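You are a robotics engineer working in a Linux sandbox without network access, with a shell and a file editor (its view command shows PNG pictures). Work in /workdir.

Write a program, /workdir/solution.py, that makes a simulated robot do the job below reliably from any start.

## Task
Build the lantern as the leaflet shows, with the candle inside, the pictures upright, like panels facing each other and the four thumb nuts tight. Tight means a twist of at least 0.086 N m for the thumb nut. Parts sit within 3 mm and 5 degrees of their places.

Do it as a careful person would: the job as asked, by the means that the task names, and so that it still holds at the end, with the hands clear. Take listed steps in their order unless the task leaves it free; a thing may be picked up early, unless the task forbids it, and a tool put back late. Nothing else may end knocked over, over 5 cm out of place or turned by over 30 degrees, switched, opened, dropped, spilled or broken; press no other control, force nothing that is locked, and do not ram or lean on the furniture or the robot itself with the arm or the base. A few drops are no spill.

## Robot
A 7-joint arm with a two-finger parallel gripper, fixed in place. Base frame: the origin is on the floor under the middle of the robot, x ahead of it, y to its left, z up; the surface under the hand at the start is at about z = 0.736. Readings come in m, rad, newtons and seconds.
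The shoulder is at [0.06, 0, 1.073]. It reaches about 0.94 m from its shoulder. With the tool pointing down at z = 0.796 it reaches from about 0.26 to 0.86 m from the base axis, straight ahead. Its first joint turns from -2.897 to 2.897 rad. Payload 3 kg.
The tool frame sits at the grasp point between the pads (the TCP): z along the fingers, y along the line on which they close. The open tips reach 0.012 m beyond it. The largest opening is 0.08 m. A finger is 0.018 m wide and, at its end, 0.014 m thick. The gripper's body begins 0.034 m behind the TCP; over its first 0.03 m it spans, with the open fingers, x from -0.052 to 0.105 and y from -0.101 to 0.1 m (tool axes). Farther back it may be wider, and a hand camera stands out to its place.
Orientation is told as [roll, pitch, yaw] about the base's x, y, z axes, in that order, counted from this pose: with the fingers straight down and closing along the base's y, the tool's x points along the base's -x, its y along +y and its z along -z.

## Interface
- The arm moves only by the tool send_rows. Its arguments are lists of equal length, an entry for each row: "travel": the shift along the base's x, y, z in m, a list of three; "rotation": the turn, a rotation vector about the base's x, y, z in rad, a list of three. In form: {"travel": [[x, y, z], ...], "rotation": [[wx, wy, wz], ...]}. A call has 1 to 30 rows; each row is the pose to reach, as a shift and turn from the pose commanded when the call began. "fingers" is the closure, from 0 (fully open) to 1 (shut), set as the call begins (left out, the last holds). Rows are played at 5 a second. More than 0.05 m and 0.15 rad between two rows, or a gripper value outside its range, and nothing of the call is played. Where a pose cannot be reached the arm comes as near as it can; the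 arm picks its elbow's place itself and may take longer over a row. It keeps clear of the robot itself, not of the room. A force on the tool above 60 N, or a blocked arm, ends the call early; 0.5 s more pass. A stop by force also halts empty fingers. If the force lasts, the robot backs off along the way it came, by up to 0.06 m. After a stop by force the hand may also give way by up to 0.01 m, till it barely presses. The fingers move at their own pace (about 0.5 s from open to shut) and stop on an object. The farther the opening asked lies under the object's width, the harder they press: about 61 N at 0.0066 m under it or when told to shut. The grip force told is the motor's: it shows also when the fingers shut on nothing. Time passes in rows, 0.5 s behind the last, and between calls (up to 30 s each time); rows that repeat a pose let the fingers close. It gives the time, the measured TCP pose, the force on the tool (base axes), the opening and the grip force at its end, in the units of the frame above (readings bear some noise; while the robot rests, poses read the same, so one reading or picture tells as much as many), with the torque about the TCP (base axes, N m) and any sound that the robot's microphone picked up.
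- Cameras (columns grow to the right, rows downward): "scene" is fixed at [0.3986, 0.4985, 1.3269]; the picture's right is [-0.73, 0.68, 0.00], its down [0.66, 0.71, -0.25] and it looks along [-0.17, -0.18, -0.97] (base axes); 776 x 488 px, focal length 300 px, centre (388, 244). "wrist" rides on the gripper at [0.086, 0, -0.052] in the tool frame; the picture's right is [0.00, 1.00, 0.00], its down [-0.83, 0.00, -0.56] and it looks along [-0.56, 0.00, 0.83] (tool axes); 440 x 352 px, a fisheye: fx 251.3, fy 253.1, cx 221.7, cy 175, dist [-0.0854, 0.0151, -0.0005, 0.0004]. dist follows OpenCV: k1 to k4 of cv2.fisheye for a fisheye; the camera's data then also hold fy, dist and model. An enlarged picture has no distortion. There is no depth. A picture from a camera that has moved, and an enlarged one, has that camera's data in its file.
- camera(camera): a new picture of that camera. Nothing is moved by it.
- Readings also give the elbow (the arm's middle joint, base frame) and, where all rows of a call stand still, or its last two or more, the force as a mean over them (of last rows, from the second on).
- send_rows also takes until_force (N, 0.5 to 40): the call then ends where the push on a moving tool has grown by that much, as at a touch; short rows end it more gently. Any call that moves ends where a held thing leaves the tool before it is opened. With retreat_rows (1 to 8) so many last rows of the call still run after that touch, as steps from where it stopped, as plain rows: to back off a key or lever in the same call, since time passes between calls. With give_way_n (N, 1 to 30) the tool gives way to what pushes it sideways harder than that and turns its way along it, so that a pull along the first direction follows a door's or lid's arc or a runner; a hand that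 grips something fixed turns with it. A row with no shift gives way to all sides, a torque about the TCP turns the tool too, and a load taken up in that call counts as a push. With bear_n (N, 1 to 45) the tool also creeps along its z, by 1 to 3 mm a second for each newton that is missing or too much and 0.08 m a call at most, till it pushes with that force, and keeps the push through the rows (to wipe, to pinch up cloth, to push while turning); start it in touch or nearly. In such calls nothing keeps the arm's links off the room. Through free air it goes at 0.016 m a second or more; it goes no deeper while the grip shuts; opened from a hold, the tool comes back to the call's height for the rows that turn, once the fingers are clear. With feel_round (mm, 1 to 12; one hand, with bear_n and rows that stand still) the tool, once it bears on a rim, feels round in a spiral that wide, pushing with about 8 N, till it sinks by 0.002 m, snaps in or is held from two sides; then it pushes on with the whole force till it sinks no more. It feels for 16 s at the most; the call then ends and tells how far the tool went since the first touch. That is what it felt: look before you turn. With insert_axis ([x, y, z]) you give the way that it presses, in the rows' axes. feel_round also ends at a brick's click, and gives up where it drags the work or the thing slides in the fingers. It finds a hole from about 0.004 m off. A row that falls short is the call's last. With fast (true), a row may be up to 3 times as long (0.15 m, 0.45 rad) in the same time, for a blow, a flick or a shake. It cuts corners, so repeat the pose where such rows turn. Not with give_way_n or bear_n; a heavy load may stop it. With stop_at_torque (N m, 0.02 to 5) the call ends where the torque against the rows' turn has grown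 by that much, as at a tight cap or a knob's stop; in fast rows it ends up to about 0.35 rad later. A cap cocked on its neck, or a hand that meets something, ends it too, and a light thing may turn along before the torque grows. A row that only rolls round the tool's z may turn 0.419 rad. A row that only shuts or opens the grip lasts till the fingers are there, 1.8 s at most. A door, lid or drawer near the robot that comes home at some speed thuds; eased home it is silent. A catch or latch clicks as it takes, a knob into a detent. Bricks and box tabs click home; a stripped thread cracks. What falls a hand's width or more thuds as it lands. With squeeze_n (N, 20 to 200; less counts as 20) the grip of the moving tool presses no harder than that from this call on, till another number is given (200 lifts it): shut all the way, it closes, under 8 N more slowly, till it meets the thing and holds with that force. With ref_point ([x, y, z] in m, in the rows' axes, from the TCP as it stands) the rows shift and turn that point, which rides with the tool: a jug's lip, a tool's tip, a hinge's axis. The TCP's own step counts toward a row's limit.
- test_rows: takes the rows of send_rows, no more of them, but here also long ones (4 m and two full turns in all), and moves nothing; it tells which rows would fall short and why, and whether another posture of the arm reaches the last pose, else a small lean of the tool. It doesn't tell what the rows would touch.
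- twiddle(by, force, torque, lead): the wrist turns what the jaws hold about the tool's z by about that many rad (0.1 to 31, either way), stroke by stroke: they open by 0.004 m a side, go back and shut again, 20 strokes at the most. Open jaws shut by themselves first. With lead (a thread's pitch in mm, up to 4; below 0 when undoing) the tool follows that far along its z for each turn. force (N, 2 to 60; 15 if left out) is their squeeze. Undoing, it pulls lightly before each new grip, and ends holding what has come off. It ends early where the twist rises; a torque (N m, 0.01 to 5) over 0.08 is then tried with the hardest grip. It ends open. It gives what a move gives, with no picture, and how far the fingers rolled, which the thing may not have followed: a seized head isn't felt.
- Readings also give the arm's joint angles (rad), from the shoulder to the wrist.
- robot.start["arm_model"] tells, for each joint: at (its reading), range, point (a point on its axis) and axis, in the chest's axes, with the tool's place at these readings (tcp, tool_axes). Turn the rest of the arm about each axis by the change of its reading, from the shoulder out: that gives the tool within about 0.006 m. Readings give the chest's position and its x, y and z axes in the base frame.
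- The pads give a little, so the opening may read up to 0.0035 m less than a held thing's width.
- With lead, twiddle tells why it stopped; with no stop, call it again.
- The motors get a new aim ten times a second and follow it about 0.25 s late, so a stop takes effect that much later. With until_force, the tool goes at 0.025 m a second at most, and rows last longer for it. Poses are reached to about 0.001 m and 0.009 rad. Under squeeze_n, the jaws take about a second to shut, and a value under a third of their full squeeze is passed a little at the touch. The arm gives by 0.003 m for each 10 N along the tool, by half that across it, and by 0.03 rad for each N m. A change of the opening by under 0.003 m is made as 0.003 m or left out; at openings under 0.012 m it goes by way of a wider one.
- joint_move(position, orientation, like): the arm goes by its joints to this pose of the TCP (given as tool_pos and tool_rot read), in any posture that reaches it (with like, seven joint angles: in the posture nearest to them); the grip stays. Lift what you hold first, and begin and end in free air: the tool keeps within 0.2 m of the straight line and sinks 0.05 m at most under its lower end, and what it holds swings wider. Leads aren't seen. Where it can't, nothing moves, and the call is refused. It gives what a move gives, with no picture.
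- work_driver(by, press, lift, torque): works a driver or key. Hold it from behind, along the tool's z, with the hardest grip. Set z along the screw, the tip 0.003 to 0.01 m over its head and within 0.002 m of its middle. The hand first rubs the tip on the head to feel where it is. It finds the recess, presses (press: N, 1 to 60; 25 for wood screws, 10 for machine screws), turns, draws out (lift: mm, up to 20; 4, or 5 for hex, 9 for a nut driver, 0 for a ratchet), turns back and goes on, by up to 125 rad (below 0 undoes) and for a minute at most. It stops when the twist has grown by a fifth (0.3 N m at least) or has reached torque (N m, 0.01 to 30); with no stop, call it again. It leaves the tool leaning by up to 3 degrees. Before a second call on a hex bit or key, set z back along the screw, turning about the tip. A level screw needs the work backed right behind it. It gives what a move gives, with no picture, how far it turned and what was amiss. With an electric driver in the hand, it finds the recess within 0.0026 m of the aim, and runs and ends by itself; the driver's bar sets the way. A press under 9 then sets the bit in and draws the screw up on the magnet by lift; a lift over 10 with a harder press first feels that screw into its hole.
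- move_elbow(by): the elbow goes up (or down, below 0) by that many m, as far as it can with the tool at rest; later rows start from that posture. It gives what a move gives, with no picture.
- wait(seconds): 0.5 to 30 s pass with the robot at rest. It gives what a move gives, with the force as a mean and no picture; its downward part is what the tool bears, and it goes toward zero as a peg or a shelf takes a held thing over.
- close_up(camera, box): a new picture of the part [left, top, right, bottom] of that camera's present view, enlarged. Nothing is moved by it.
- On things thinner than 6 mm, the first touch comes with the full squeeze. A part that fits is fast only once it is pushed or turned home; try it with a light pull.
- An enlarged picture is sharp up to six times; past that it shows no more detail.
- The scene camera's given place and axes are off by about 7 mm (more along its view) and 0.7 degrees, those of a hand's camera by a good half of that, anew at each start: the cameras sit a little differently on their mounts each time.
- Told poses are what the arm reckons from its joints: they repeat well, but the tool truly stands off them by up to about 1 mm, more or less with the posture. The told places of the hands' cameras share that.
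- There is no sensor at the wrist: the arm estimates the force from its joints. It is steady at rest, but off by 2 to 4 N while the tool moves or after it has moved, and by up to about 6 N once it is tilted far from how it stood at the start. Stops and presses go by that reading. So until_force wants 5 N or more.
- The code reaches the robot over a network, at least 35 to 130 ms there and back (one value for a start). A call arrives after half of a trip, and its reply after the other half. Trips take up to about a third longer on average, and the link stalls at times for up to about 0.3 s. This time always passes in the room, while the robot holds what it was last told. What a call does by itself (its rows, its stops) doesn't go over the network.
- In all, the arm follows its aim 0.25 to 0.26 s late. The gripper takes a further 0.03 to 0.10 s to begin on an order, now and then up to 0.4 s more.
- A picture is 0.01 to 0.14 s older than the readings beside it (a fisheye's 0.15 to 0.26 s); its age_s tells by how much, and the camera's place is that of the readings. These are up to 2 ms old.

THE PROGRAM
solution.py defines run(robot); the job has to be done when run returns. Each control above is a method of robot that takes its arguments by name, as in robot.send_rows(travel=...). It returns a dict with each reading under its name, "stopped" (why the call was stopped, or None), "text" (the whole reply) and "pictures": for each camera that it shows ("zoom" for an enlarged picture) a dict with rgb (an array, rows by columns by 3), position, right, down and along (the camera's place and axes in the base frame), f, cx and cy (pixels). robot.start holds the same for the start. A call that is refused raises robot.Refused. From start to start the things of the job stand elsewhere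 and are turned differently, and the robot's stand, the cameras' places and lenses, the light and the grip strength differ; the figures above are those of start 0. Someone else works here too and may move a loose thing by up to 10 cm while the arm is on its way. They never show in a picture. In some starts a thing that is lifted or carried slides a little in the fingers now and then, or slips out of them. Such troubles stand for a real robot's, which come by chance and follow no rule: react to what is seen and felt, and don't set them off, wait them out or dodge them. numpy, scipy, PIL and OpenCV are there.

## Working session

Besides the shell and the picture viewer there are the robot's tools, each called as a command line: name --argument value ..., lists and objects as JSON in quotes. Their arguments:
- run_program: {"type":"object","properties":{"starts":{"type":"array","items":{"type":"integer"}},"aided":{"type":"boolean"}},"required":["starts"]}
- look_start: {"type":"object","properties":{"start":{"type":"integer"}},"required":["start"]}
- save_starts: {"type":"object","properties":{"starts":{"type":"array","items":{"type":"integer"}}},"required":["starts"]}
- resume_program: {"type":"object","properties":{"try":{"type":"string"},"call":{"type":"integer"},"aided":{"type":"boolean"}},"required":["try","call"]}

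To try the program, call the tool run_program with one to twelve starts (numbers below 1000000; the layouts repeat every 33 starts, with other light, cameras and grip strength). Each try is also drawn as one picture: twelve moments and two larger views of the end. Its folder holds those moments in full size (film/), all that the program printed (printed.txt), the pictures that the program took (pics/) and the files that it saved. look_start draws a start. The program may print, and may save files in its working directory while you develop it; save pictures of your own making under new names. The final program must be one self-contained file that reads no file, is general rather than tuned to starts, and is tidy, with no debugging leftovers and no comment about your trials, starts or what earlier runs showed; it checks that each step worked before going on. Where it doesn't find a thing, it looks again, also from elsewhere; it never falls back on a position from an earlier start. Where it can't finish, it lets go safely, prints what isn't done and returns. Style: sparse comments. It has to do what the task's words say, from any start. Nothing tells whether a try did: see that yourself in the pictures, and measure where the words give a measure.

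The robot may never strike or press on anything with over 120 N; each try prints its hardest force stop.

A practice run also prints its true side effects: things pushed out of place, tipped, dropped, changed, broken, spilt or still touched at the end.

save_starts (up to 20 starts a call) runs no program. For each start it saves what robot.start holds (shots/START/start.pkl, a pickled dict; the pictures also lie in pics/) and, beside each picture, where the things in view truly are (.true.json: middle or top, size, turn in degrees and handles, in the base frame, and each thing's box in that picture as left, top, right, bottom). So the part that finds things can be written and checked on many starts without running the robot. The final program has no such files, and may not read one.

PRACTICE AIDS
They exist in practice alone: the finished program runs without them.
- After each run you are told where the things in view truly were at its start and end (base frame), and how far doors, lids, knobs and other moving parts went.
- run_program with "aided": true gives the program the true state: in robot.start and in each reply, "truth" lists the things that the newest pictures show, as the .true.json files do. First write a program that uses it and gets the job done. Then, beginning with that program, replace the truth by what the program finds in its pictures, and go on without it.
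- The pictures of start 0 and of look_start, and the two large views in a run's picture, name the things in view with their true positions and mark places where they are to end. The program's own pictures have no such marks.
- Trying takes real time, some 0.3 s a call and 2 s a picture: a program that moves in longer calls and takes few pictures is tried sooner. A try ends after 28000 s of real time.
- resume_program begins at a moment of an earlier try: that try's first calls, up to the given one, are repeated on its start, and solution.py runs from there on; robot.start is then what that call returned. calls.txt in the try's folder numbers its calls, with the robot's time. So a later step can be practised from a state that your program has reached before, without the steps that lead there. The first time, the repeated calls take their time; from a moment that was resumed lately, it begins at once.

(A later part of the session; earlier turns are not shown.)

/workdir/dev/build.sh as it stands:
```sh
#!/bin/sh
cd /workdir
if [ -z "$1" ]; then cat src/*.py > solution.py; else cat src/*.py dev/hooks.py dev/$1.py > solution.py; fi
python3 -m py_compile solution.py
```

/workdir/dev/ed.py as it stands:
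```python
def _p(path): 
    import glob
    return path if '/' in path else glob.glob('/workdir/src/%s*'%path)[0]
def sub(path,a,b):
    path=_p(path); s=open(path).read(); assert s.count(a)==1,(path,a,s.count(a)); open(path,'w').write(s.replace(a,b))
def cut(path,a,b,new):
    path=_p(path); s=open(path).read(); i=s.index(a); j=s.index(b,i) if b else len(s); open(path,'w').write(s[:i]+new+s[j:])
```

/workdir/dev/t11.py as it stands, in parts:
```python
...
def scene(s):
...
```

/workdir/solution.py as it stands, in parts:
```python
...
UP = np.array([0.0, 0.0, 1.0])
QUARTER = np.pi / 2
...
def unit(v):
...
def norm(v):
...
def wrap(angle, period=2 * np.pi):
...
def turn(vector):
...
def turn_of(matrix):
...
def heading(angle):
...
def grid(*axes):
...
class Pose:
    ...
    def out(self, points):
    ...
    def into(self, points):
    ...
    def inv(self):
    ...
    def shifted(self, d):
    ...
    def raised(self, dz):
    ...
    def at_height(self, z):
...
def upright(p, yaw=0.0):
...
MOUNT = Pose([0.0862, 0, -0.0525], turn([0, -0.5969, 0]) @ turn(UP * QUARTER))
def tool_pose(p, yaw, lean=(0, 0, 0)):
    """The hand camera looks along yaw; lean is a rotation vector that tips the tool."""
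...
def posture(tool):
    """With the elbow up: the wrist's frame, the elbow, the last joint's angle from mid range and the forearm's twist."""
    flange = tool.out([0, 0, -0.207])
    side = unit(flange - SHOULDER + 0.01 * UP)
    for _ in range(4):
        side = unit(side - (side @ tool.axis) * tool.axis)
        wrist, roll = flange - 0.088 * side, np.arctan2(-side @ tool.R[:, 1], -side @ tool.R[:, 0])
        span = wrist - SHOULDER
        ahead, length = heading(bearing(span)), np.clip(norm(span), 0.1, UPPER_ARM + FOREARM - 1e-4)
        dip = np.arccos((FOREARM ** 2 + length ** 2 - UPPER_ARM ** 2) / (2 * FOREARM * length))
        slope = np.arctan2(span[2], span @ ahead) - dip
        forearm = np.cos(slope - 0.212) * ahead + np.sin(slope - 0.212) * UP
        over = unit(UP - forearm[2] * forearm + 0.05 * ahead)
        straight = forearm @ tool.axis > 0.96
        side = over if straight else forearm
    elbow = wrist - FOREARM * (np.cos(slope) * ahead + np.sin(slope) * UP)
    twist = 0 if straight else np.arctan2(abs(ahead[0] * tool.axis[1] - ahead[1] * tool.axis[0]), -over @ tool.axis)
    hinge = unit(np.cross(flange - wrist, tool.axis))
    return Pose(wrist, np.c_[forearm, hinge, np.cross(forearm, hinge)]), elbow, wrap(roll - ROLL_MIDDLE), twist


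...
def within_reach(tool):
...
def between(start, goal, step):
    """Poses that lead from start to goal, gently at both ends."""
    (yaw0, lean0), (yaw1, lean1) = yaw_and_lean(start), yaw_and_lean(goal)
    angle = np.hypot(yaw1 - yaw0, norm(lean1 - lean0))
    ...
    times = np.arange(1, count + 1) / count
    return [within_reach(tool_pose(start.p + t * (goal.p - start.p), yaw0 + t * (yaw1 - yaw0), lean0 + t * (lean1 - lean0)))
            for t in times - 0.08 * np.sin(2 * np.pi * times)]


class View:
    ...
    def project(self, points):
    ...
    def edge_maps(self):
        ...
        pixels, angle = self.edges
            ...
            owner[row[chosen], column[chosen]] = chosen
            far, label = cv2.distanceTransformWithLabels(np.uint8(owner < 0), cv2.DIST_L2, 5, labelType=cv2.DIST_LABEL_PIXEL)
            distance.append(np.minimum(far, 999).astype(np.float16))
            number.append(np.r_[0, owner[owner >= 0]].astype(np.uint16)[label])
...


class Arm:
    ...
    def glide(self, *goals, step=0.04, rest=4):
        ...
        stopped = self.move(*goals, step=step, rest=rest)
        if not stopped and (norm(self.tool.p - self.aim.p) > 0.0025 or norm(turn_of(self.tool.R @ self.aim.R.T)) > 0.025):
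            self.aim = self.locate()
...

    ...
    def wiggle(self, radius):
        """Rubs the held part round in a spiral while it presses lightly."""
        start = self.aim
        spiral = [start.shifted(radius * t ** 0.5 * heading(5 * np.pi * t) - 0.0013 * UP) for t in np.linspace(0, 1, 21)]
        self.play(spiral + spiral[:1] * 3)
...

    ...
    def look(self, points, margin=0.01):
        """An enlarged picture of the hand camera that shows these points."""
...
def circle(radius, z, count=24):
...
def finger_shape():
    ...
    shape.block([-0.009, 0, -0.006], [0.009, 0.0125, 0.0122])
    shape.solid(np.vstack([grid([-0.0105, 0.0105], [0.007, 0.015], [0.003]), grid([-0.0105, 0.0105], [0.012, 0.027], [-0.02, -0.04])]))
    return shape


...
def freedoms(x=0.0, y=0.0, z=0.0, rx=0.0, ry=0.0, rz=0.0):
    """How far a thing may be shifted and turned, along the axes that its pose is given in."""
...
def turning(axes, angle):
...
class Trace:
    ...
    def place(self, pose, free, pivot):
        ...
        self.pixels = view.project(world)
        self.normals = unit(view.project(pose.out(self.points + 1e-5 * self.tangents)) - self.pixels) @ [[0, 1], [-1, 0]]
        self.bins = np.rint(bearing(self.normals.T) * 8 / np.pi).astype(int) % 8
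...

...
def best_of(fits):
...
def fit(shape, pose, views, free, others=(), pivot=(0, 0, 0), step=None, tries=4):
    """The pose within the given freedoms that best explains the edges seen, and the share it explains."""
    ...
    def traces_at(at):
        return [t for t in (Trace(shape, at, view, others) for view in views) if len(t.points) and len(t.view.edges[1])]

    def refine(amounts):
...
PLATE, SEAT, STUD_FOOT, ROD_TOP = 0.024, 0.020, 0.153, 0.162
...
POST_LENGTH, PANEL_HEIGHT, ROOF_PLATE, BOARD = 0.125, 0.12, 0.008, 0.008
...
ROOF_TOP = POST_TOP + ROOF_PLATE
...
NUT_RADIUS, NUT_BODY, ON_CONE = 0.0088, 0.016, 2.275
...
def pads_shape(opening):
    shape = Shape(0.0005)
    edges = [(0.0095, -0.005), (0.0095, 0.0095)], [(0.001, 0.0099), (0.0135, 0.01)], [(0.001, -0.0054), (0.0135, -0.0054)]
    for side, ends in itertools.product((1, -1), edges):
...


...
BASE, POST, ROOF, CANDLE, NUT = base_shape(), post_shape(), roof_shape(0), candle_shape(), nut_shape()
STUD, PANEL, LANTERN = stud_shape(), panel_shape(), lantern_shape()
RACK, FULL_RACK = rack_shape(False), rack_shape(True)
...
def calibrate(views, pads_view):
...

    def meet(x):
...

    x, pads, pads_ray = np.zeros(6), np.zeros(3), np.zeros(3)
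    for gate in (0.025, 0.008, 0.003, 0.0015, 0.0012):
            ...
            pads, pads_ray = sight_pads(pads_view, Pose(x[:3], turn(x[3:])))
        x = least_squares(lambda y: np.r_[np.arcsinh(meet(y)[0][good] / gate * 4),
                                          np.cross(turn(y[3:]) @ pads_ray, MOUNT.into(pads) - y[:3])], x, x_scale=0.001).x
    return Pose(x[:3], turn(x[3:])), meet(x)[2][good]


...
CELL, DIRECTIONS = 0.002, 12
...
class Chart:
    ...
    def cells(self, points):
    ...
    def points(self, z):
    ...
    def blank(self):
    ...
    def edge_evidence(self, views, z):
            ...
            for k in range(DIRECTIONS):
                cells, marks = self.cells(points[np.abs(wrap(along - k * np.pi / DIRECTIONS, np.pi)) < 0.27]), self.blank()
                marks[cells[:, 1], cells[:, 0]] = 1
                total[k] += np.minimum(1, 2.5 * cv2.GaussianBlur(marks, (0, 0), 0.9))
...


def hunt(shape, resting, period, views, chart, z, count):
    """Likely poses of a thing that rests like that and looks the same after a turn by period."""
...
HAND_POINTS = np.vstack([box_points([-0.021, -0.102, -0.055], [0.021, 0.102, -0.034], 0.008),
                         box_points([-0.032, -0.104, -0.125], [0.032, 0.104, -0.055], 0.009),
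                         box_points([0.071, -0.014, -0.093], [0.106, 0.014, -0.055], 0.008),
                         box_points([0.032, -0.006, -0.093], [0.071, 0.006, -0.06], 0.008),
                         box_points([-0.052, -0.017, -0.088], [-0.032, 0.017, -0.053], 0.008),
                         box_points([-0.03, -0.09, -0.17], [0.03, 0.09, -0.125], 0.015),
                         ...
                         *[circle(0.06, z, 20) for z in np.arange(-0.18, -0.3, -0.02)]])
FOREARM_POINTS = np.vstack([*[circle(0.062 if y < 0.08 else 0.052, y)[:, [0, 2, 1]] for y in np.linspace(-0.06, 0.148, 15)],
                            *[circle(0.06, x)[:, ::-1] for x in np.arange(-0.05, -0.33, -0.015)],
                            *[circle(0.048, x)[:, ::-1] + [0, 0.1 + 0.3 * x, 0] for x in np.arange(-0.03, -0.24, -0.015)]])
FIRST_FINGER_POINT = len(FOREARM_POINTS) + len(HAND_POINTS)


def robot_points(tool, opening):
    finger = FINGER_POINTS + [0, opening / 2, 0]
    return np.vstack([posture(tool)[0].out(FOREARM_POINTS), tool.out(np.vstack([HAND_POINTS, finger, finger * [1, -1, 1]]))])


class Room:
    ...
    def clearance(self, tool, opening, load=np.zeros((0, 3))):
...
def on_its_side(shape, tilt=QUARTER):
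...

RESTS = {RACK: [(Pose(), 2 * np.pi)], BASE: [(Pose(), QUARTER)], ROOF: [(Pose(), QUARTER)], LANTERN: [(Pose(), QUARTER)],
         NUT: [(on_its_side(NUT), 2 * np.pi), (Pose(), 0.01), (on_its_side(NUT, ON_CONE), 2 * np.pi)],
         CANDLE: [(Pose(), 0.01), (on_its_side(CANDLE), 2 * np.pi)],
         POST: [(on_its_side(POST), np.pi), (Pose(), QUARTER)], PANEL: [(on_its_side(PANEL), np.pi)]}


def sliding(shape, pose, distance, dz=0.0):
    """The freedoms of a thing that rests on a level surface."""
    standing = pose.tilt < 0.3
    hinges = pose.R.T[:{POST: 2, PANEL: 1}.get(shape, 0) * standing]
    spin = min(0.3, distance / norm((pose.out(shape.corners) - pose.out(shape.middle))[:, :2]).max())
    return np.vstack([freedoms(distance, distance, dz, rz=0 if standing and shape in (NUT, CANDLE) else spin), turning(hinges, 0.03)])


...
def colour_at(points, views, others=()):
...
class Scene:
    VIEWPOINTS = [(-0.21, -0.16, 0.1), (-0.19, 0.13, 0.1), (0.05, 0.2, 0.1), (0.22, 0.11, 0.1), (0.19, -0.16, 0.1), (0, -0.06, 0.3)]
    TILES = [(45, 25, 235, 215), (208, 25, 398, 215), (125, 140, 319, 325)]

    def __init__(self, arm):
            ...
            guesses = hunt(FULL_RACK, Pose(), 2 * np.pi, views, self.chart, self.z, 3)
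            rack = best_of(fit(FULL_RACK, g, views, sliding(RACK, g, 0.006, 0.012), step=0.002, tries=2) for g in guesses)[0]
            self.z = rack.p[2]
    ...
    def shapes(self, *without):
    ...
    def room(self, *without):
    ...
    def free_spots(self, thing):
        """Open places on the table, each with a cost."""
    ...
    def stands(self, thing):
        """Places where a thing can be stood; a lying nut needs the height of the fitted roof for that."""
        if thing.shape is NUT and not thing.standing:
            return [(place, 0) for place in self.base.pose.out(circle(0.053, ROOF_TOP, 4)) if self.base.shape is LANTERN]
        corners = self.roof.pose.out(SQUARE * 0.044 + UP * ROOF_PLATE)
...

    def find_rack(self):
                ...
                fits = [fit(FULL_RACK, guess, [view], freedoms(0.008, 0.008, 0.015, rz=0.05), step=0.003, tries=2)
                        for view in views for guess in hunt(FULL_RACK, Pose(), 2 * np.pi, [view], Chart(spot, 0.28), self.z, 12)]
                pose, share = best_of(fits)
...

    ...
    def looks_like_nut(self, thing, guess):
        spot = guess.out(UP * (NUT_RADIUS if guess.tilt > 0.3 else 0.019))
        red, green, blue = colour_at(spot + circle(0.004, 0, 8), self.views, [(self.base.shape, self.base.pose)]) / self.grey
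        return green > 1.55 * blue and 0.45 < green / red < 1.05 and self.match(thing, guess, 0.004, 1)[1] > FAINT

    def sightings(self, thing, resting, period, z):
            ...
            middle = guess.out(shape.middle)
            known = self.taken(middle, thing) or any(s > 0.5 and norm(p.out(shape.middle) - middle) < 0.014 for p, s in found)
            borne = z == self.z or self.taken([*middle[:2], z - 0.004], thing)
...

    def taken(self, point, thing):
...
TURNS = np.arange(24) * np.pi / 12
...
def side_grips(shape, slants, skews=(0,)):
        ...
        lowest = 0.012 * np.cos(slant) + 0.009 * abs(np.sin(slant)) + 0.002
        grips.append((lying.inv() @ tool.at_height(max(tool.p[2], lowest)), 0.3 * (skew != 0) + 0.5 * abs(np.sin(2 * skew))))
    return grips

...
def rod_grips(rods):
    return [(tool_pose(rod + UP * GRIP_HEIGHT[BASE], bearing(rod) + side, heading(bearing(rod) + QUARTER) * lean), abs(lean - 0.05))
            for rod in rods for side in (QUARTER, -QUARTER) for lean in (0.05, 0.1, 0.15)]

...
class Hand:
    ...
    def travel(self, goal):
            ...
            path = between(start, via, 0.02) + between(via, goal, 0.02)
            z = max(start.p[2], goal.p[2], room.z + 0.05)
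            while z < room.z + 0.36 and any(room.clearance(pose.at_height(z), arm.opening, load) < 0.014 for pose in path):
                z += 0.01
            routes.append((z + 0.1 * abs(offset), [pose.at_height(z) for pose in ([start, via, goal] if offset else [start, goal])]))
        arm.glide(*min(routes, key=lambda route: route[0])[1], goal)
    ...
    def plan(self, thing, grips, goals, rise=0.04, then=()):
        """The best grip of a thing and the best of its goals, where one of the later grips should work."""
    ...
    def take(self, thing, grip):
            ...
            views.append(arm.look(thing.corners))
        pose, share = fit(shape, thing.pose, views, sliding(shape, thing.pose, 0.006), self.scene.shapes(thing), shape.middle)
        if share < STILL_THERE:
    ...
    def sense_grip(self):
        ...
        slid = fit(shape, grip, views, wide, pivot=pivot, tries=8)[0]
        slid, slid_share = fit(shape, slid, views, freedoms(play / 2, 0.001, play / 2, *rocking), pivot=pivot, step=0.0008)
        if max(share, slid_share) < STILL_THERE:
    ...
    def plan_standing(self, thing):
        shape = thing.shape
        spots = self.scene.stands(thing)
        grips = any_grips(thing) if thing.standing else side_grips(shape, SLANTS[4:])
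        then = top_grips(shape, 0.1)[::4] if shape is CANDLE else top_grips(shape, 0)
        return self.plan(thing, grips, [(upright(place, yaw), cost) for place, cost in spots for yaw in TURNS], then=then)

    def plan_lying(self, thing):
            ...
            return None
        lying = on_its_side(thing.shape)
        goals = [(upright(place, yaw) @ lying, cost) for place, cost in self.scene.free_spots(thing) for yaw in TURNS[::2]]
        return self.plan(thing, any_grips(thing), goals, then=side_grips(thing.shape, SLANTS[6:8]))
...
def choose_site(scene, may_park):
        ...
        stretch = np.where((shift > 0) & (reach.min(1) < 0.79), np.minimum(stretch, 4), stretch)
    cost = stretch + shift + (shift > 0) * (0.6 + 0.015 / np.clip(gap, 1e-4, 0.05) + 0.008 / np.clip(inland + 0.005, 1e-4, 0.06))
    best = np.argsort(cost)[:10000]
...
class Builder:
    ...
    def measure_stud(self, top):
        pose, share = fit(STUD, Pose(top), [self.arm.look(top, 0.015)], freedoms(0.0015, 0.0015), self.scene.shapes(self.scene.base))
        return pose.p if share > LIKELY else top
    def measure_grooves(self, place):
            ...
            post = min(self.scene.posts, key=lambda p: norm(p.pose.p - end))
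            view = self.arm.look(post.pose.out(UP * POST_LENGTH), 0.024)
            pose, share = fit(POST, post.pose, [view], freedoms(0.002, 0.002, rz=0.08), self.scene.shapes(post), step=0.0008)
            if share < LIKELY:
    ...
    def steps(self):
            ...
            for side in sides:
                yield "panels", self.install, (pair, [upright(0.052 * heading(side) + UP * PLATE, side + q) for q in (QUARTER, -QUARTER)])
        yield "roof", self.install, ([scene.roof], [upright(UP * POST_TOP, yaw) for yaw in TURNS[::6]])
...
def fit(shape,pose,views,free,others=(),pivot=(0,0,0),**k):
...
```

```bash
cd /workdir && cp -r src /tmp/src_034 && PYTHONPATH=dev python3 - <<'E'
from ed import *
sub('20','''"""With the elbow up: the wrist's frame, the elbow, the last joint's angle from mid range and the forearm's twist."""''','''"""With the elbow up: the wrist's frame, the elbow, the last joint's angle off mid range, the forearm's twist."""''')
sub('20','''    return [within_reach(tool_pose(start.p + t * (goal.p - start.p), yaw0 + t * (yaw1 - yaw0), lean0 + t * (lean1 - lean0)))
            for t in times - 0.08 * np.sin(2 * np.pi * times)]''','''    poses = [tool_pose(start.p + t * (goal.p - start.p), yaw0 + t * (yaw1 - yaw0), lean0 + t * (lean1 - lean0))
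             for t in times - 0.08 * np.sin(2 * np.pi * times)]
    return [within_reach(pose) for pose in poses]''')
sub('20','''cv2.distanceTransformWithLabels(np.uint8(owner < 0), cv2.DIST_L2, 5, labelType=cv2.DIST_LABEL_PIXEL)''','''cv2.distanceTransformWithLabels(np.uint8(owner < 0), cv2.DIST_L2, 5,
                                                         labelType=cv2.DIST_LABEL_PIXEL)''')
sub('20','''        if not stopped and (norm(self.tool.p - self.aim.p) > 0.0025 or norm(turn_of(self.tool.R @ self.aim.R.T)) > 0.025):''','''        astray = norm(self.tool.p - self.aim.p) > 0.0025 or norm(turn_of(self.tool.R @ self.aim.R.T)) > 0.025
        if astray and not stopped:''')
sub('20','''        start = self.aim
        spiral = [start.shifted(radius * t ** 0.5 * heading(5 * np.pi * t) - 0.0013 * UP) for t in np.linspace(0, 1, 21)]''','''        pressed = self.aim.raised(-0.0013)
        spiral = [pressed.shifted(radius * t ** 0.5 * heading(5 * np.pi * t)) for t in np.linspace(0, 1, 21)]''')
sub('25','''np.vstack([grid([-0.0105, 0.0105], [0.007, 0.015], [0.003]), grid([-0.0105''','''np.vstack([grid([-0.0105, 0.0105], [0.007, 0.015], [0.003]),
                           grid([-0.0105''')
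sub('25','''        self.normals = unit(view.project(pose.out(self.points + 1e-5 * self.tangents)) - self.pixels) @ [[0, 1], [-1, 0]]''','''        onward = view.project(pose.out(self.points + 1e-5 * self.tangents))
        self.normals = unit(onward - self.pixels) @ [[0, 1], [-1, 0]]''')
sub('27','''    edges = [(0.0095, -0.005), (0.0095, 0.0095)], [(0.001, 0.0099), (0.0135, 0.01)], [(0.001, -0.0054), (0.0135, -0.0054)]''','''    edges = ([(0.0095, -0.005), (0.0095, 0.0095)], [(0.001, 0.0099), (0.0135, 0.01)],
             [(0.001, -0.0054), (0.0135, -0.0054)])''')
sub('30','''        x = least_squares(lambda y: np.r_[np.arcsinh(meet(y)[0][good] / gate * 4),
                                          np.cross(turn(y[3:]) @ pads_ray, MOUNT.into(pads) - y[:3])], x, x_scale=0.001).x''','''        x = least_squares(errors, x, x_scale=0.001).x''')
sub('30','''    x, pads, pads_ray = np''','''    def errors(x):
        pads_miss = np.cross(turn(x[3:]) @ pads_ray, MOUNT.into(pads) - x[:3])
        return np.r_[np.arcsinh(meet(x)[0][good] / gate * 4), pads_miss]

    x, pads, pads_ray = np''')
sub('35','''                cells, marks = self.cells(points[np.abs(wrap(along - k * np.pi / DIRECTIONS, np.pi)) < 0.27]), self.blank()
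''','''                cells = self.cells(points[np.abs(wrap(along - k * np.pi / DIRECTIONS, np.pi)) < 0.27])
                marks = self.blank()
''')
cut('40','FOREARM_POINTS = ','FIRST_FINGER_POINT =','''FOREARM_POINTS = np.vstack(
    [circle(0.062 if y < 0.08 else 0.052, y)[:, [0, 2, 1]] for y in np.linspace(-0.06, 0.148, 15)]
    + [circle(0.06, x)[:, ::-1] for x in np.arange(-0.05, -0.33, -0.015)]
    + [circle(0.048, x)[:, ::-1] + [0, 0.1 + 0.3 * x, 0] for x in np.arange(-0.03, -0.24, -0.015)])
''')
sub('40','''    return np.vstack([posture(tool)[0].out(FOREARM_POINTS), tool.out(np.vstack([HAND_POINTS, finger, finger * [1, -1, 1]]))])''','''    hand = np.vstack([HAND_POINTS, finger, finger * [1, -1, 1]])
    return np.vstack([posture(tool)[0].out(FOREARM_POINTS), tool.out(hand)])''')
cut('45','RESTS = ','def sliding','''RESTS = {RACK: [(Pose(), 2 * np.pi)],
         BASE: [(Pose(), QUARTER)],
         ROOF: [(Pose(), QUARTER)],
         LANTERN: [(Pose(), QUARTER)],
         NUT: [(on_its_side(NUT), 2 * np.pi), (Pose(), 0.01), (on_its_side(NUT, ON_CONE), 2 * np.pi)],
         CANDLE: [(Pose(), 0.01), (on_its_side(CANDLE), 2 * np.pi)],
         POST: [(on_its_side(POST), np.pi), (Pose(), QUARTER)],
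         PANEL: [(on_its_side(PANEL), np.pi)]}


''')
sub('45','''    return np.vstack([freedoms(distance, distance, dz, rz=0 if standing and shape in (NUT, CANDLE) else spin), turning(hinges, 0.03)])''','''    if standing and shape in (NUT, CANDLE):
        spin = 0
    return np.vstack([freedoms(distance, distance, dz, rz=spin), turning(hinges, 0.03)])''')
sub('45','''(0.05, 0.2, 0.1), (0.22,''','''(0.05, 0.2, 0.1),
                  (0.22,''')
sub('45','''            rack = best_of(fit(FULL_RACK, g, views, sliding(RACK, g, 0.006, 0.012), step=0.002, tries=2) for g in guesses)[0]''','''            rack = best_of(fit(FULL_RACK, guess, views, sliding(RACK, guess, 0.006, 0.012), step=0.002, tries=2)
                           for guess in guesses)[0]''')
sub('45','''            return [(place, 0) for place in self.base.pose.out(circle(0.053, ROOF_TOP, 4)) if self.base.shape is LANTERN]''','''            eaves = self.base.pose.out(circle(0.053, ROOF_TOP, 4))
            return [(place, 0) for place in eaves if self.base.shape is LANTERN]''')
sub('45','''                        for view in views for guess in hunt(''','''                        for view in views
                        for guess in hunt(''')
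sub('45','''        red, green, blue = colour_at(spot + circle(0.004, 0, 8), self.views, [(self.base.shape, self.base.pose)]) / self.grey''','''        colour = colour_at(spot + circle(0.004, 0, 8), self.views, [(self.base.shape, self.base.pose)])
        red, green, blue = colour / self.grey''')
sub('45','''            known = self.taken(middle, thing) or any(s > 0.5 and norm(p.out(shape.middle) - middle) < 0.014 for p, s in found)''','''            again = any(share > 0.5 and norm(pose.out(shape.middle) - middle) < 0.014 for pose, share in found)
            known = again or self.taken(middle, thing)''')
sub('50','''        grips.append((lying.inv() @ tool.at_height(max(tool.p[2], lowest)), 0.3 * (skew != 0) + 0.5 * abs(np.sin(2 * skew))))''','''        cost = 0.3 * (skew != 0) + 0.5 * abs(np.sin(2 * skew))
        grips.append((lying.inv() @ tool.at_height(max(tool.p[2], lowest)), cost))''')
sub('50','''* lean), abs(lean - 0.05))
            for rod''','''* lean),
             abs(lean - 0.05)) for rod''')
sub('50','''            z = max(start.p[2], goal.p[2], room.z + 0.05)
            while z < room.z + 0.36 and any(room.clearance(pose.at_height(z), arm.opening, load) < 0.014 for pose in path):
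                z += 0.01
            routes.append((z + 0.1 * abs(offset), [pose.at_height(z) for pose in ([start, via, goal] if offset else [start, goal])]))''','''            z, ceiling = max(start.p[2], goal.p[2], room.z + 0.05), room.z + 0.36
            while z < ceiling and any(room.clearance(pose.at_height(z), arm.opening, load) < 0.014 for pose in path):
                z += 0.01
            stops = [start, via, goal] if offset else [start, goal]
            routes.append((z + 0.1 * abs(offset), [pose.at_height(z) for pose in stops]))''')
sub('50','''        pose, share = fit(shape, thing.pose, views, sliding(shape, thing.pose, 0.006), self.scene.shapes(thing), shape.middle)''','''        free = sliding(shape, thing.pose, 0.006)
        pose, share = fit(shape, thing.pose, views, free, self.scene.shapes(thing), shape.middle)''')
sub('50','''        slid, slid_share = fit(shape, slid, views, freedoms(play / 2, 0.001, play / 2, *rocking), pivot=pivot, step=0.0008)''','''        narrow = freedoms(play / 2, 0.001, play / 2, *rocking)
        slid, slid_share = fit(shape, slid, views, narrow, pivot=pivot, step=0.0008)''')
sub('50','''        spots = self.scene.stands(thing)
''','''        goals = [(upright(place, yaw), cost) for place, cost in self.scene.stands(thing) for yaw in TURNS]
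''')
sub('50','''self.plan(thing, grips, [(upright(place, yaw), cost) for place, cost in spots for yaw in TURNS], then=then)''','''self.plan(thing, grips, goals, then=then)''')
sub('50','''        lying = on_its_side(thing.shape)
        goals = [(upright(place, yaw) @ lying, cost) for place, cost in self.scene.free_spots(thing) for''','''        lying, spots = on_its_side(thing.shape), self.scene.free_spots(thing)
        goals = [(upright(place, yaw) @ lying, cost) for place, cost in spots for''')
sub('55','''    cost = stretch + shift + (shift > 0) * (0.6 + 0.015 / np.clip(gap, 1e-4, 0.05) + 0.008 / np.clip(inland + 0.005, 1e-4, 0.06))''','''    cramped = 0.015 / np.clip(gap, 1e-4, 0.05) + 0.008 / np.clip(inland + 0.005, 1e-4, 0.06)
    cost = stretch + shift + (shift > 0) * (0.6 + cramped)''')
sub('60','''        pose, share = fit(STUD, Pose(top), [self.arm.look(top, 0.015)], freedoms''','''        view = self.arm.look(top, 0.015)
        pose, share = fit(STUD, Pose(top), [view], freedoms''')
sub('60','''            view = self.arm.look(post.pose.out(UP * POST_LENGTH), 0.024)
            pose, share = fit(POST, post.pose, [view], freedoms(0.002, 0.002, rz=0.08), self''','''            view, free = self.arm.look(post.pose.out(UP * POST_LENGTH), 0.024), freedoms(0.002, 0.002, rz=0.08)
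            pose, share = fit(POST, post.pose, [view], free, self''')
sub('60','''                yield "panels", self.install, (pair, [upright(0.052 * heading(side) + UP * PLATE, side + q) for q in (QUARTER, -QUARTER)])''','''                foot = 0.052 * heading(side) + UP * PLATE
                yield "panels", self.install, (pair, [upright(foot, side + QUARTER), upright(foot, side - QUARTER)])''')
E
awk 'length>120{print FILENAME": "length": "$0}' src/*.py; cat dev/e0.py; dev/build.sh e0; wc -l solution.py; rm -rf runs/00*_start*/pics runs/01*_start*/pics
```

```text
1959 solution.py
```

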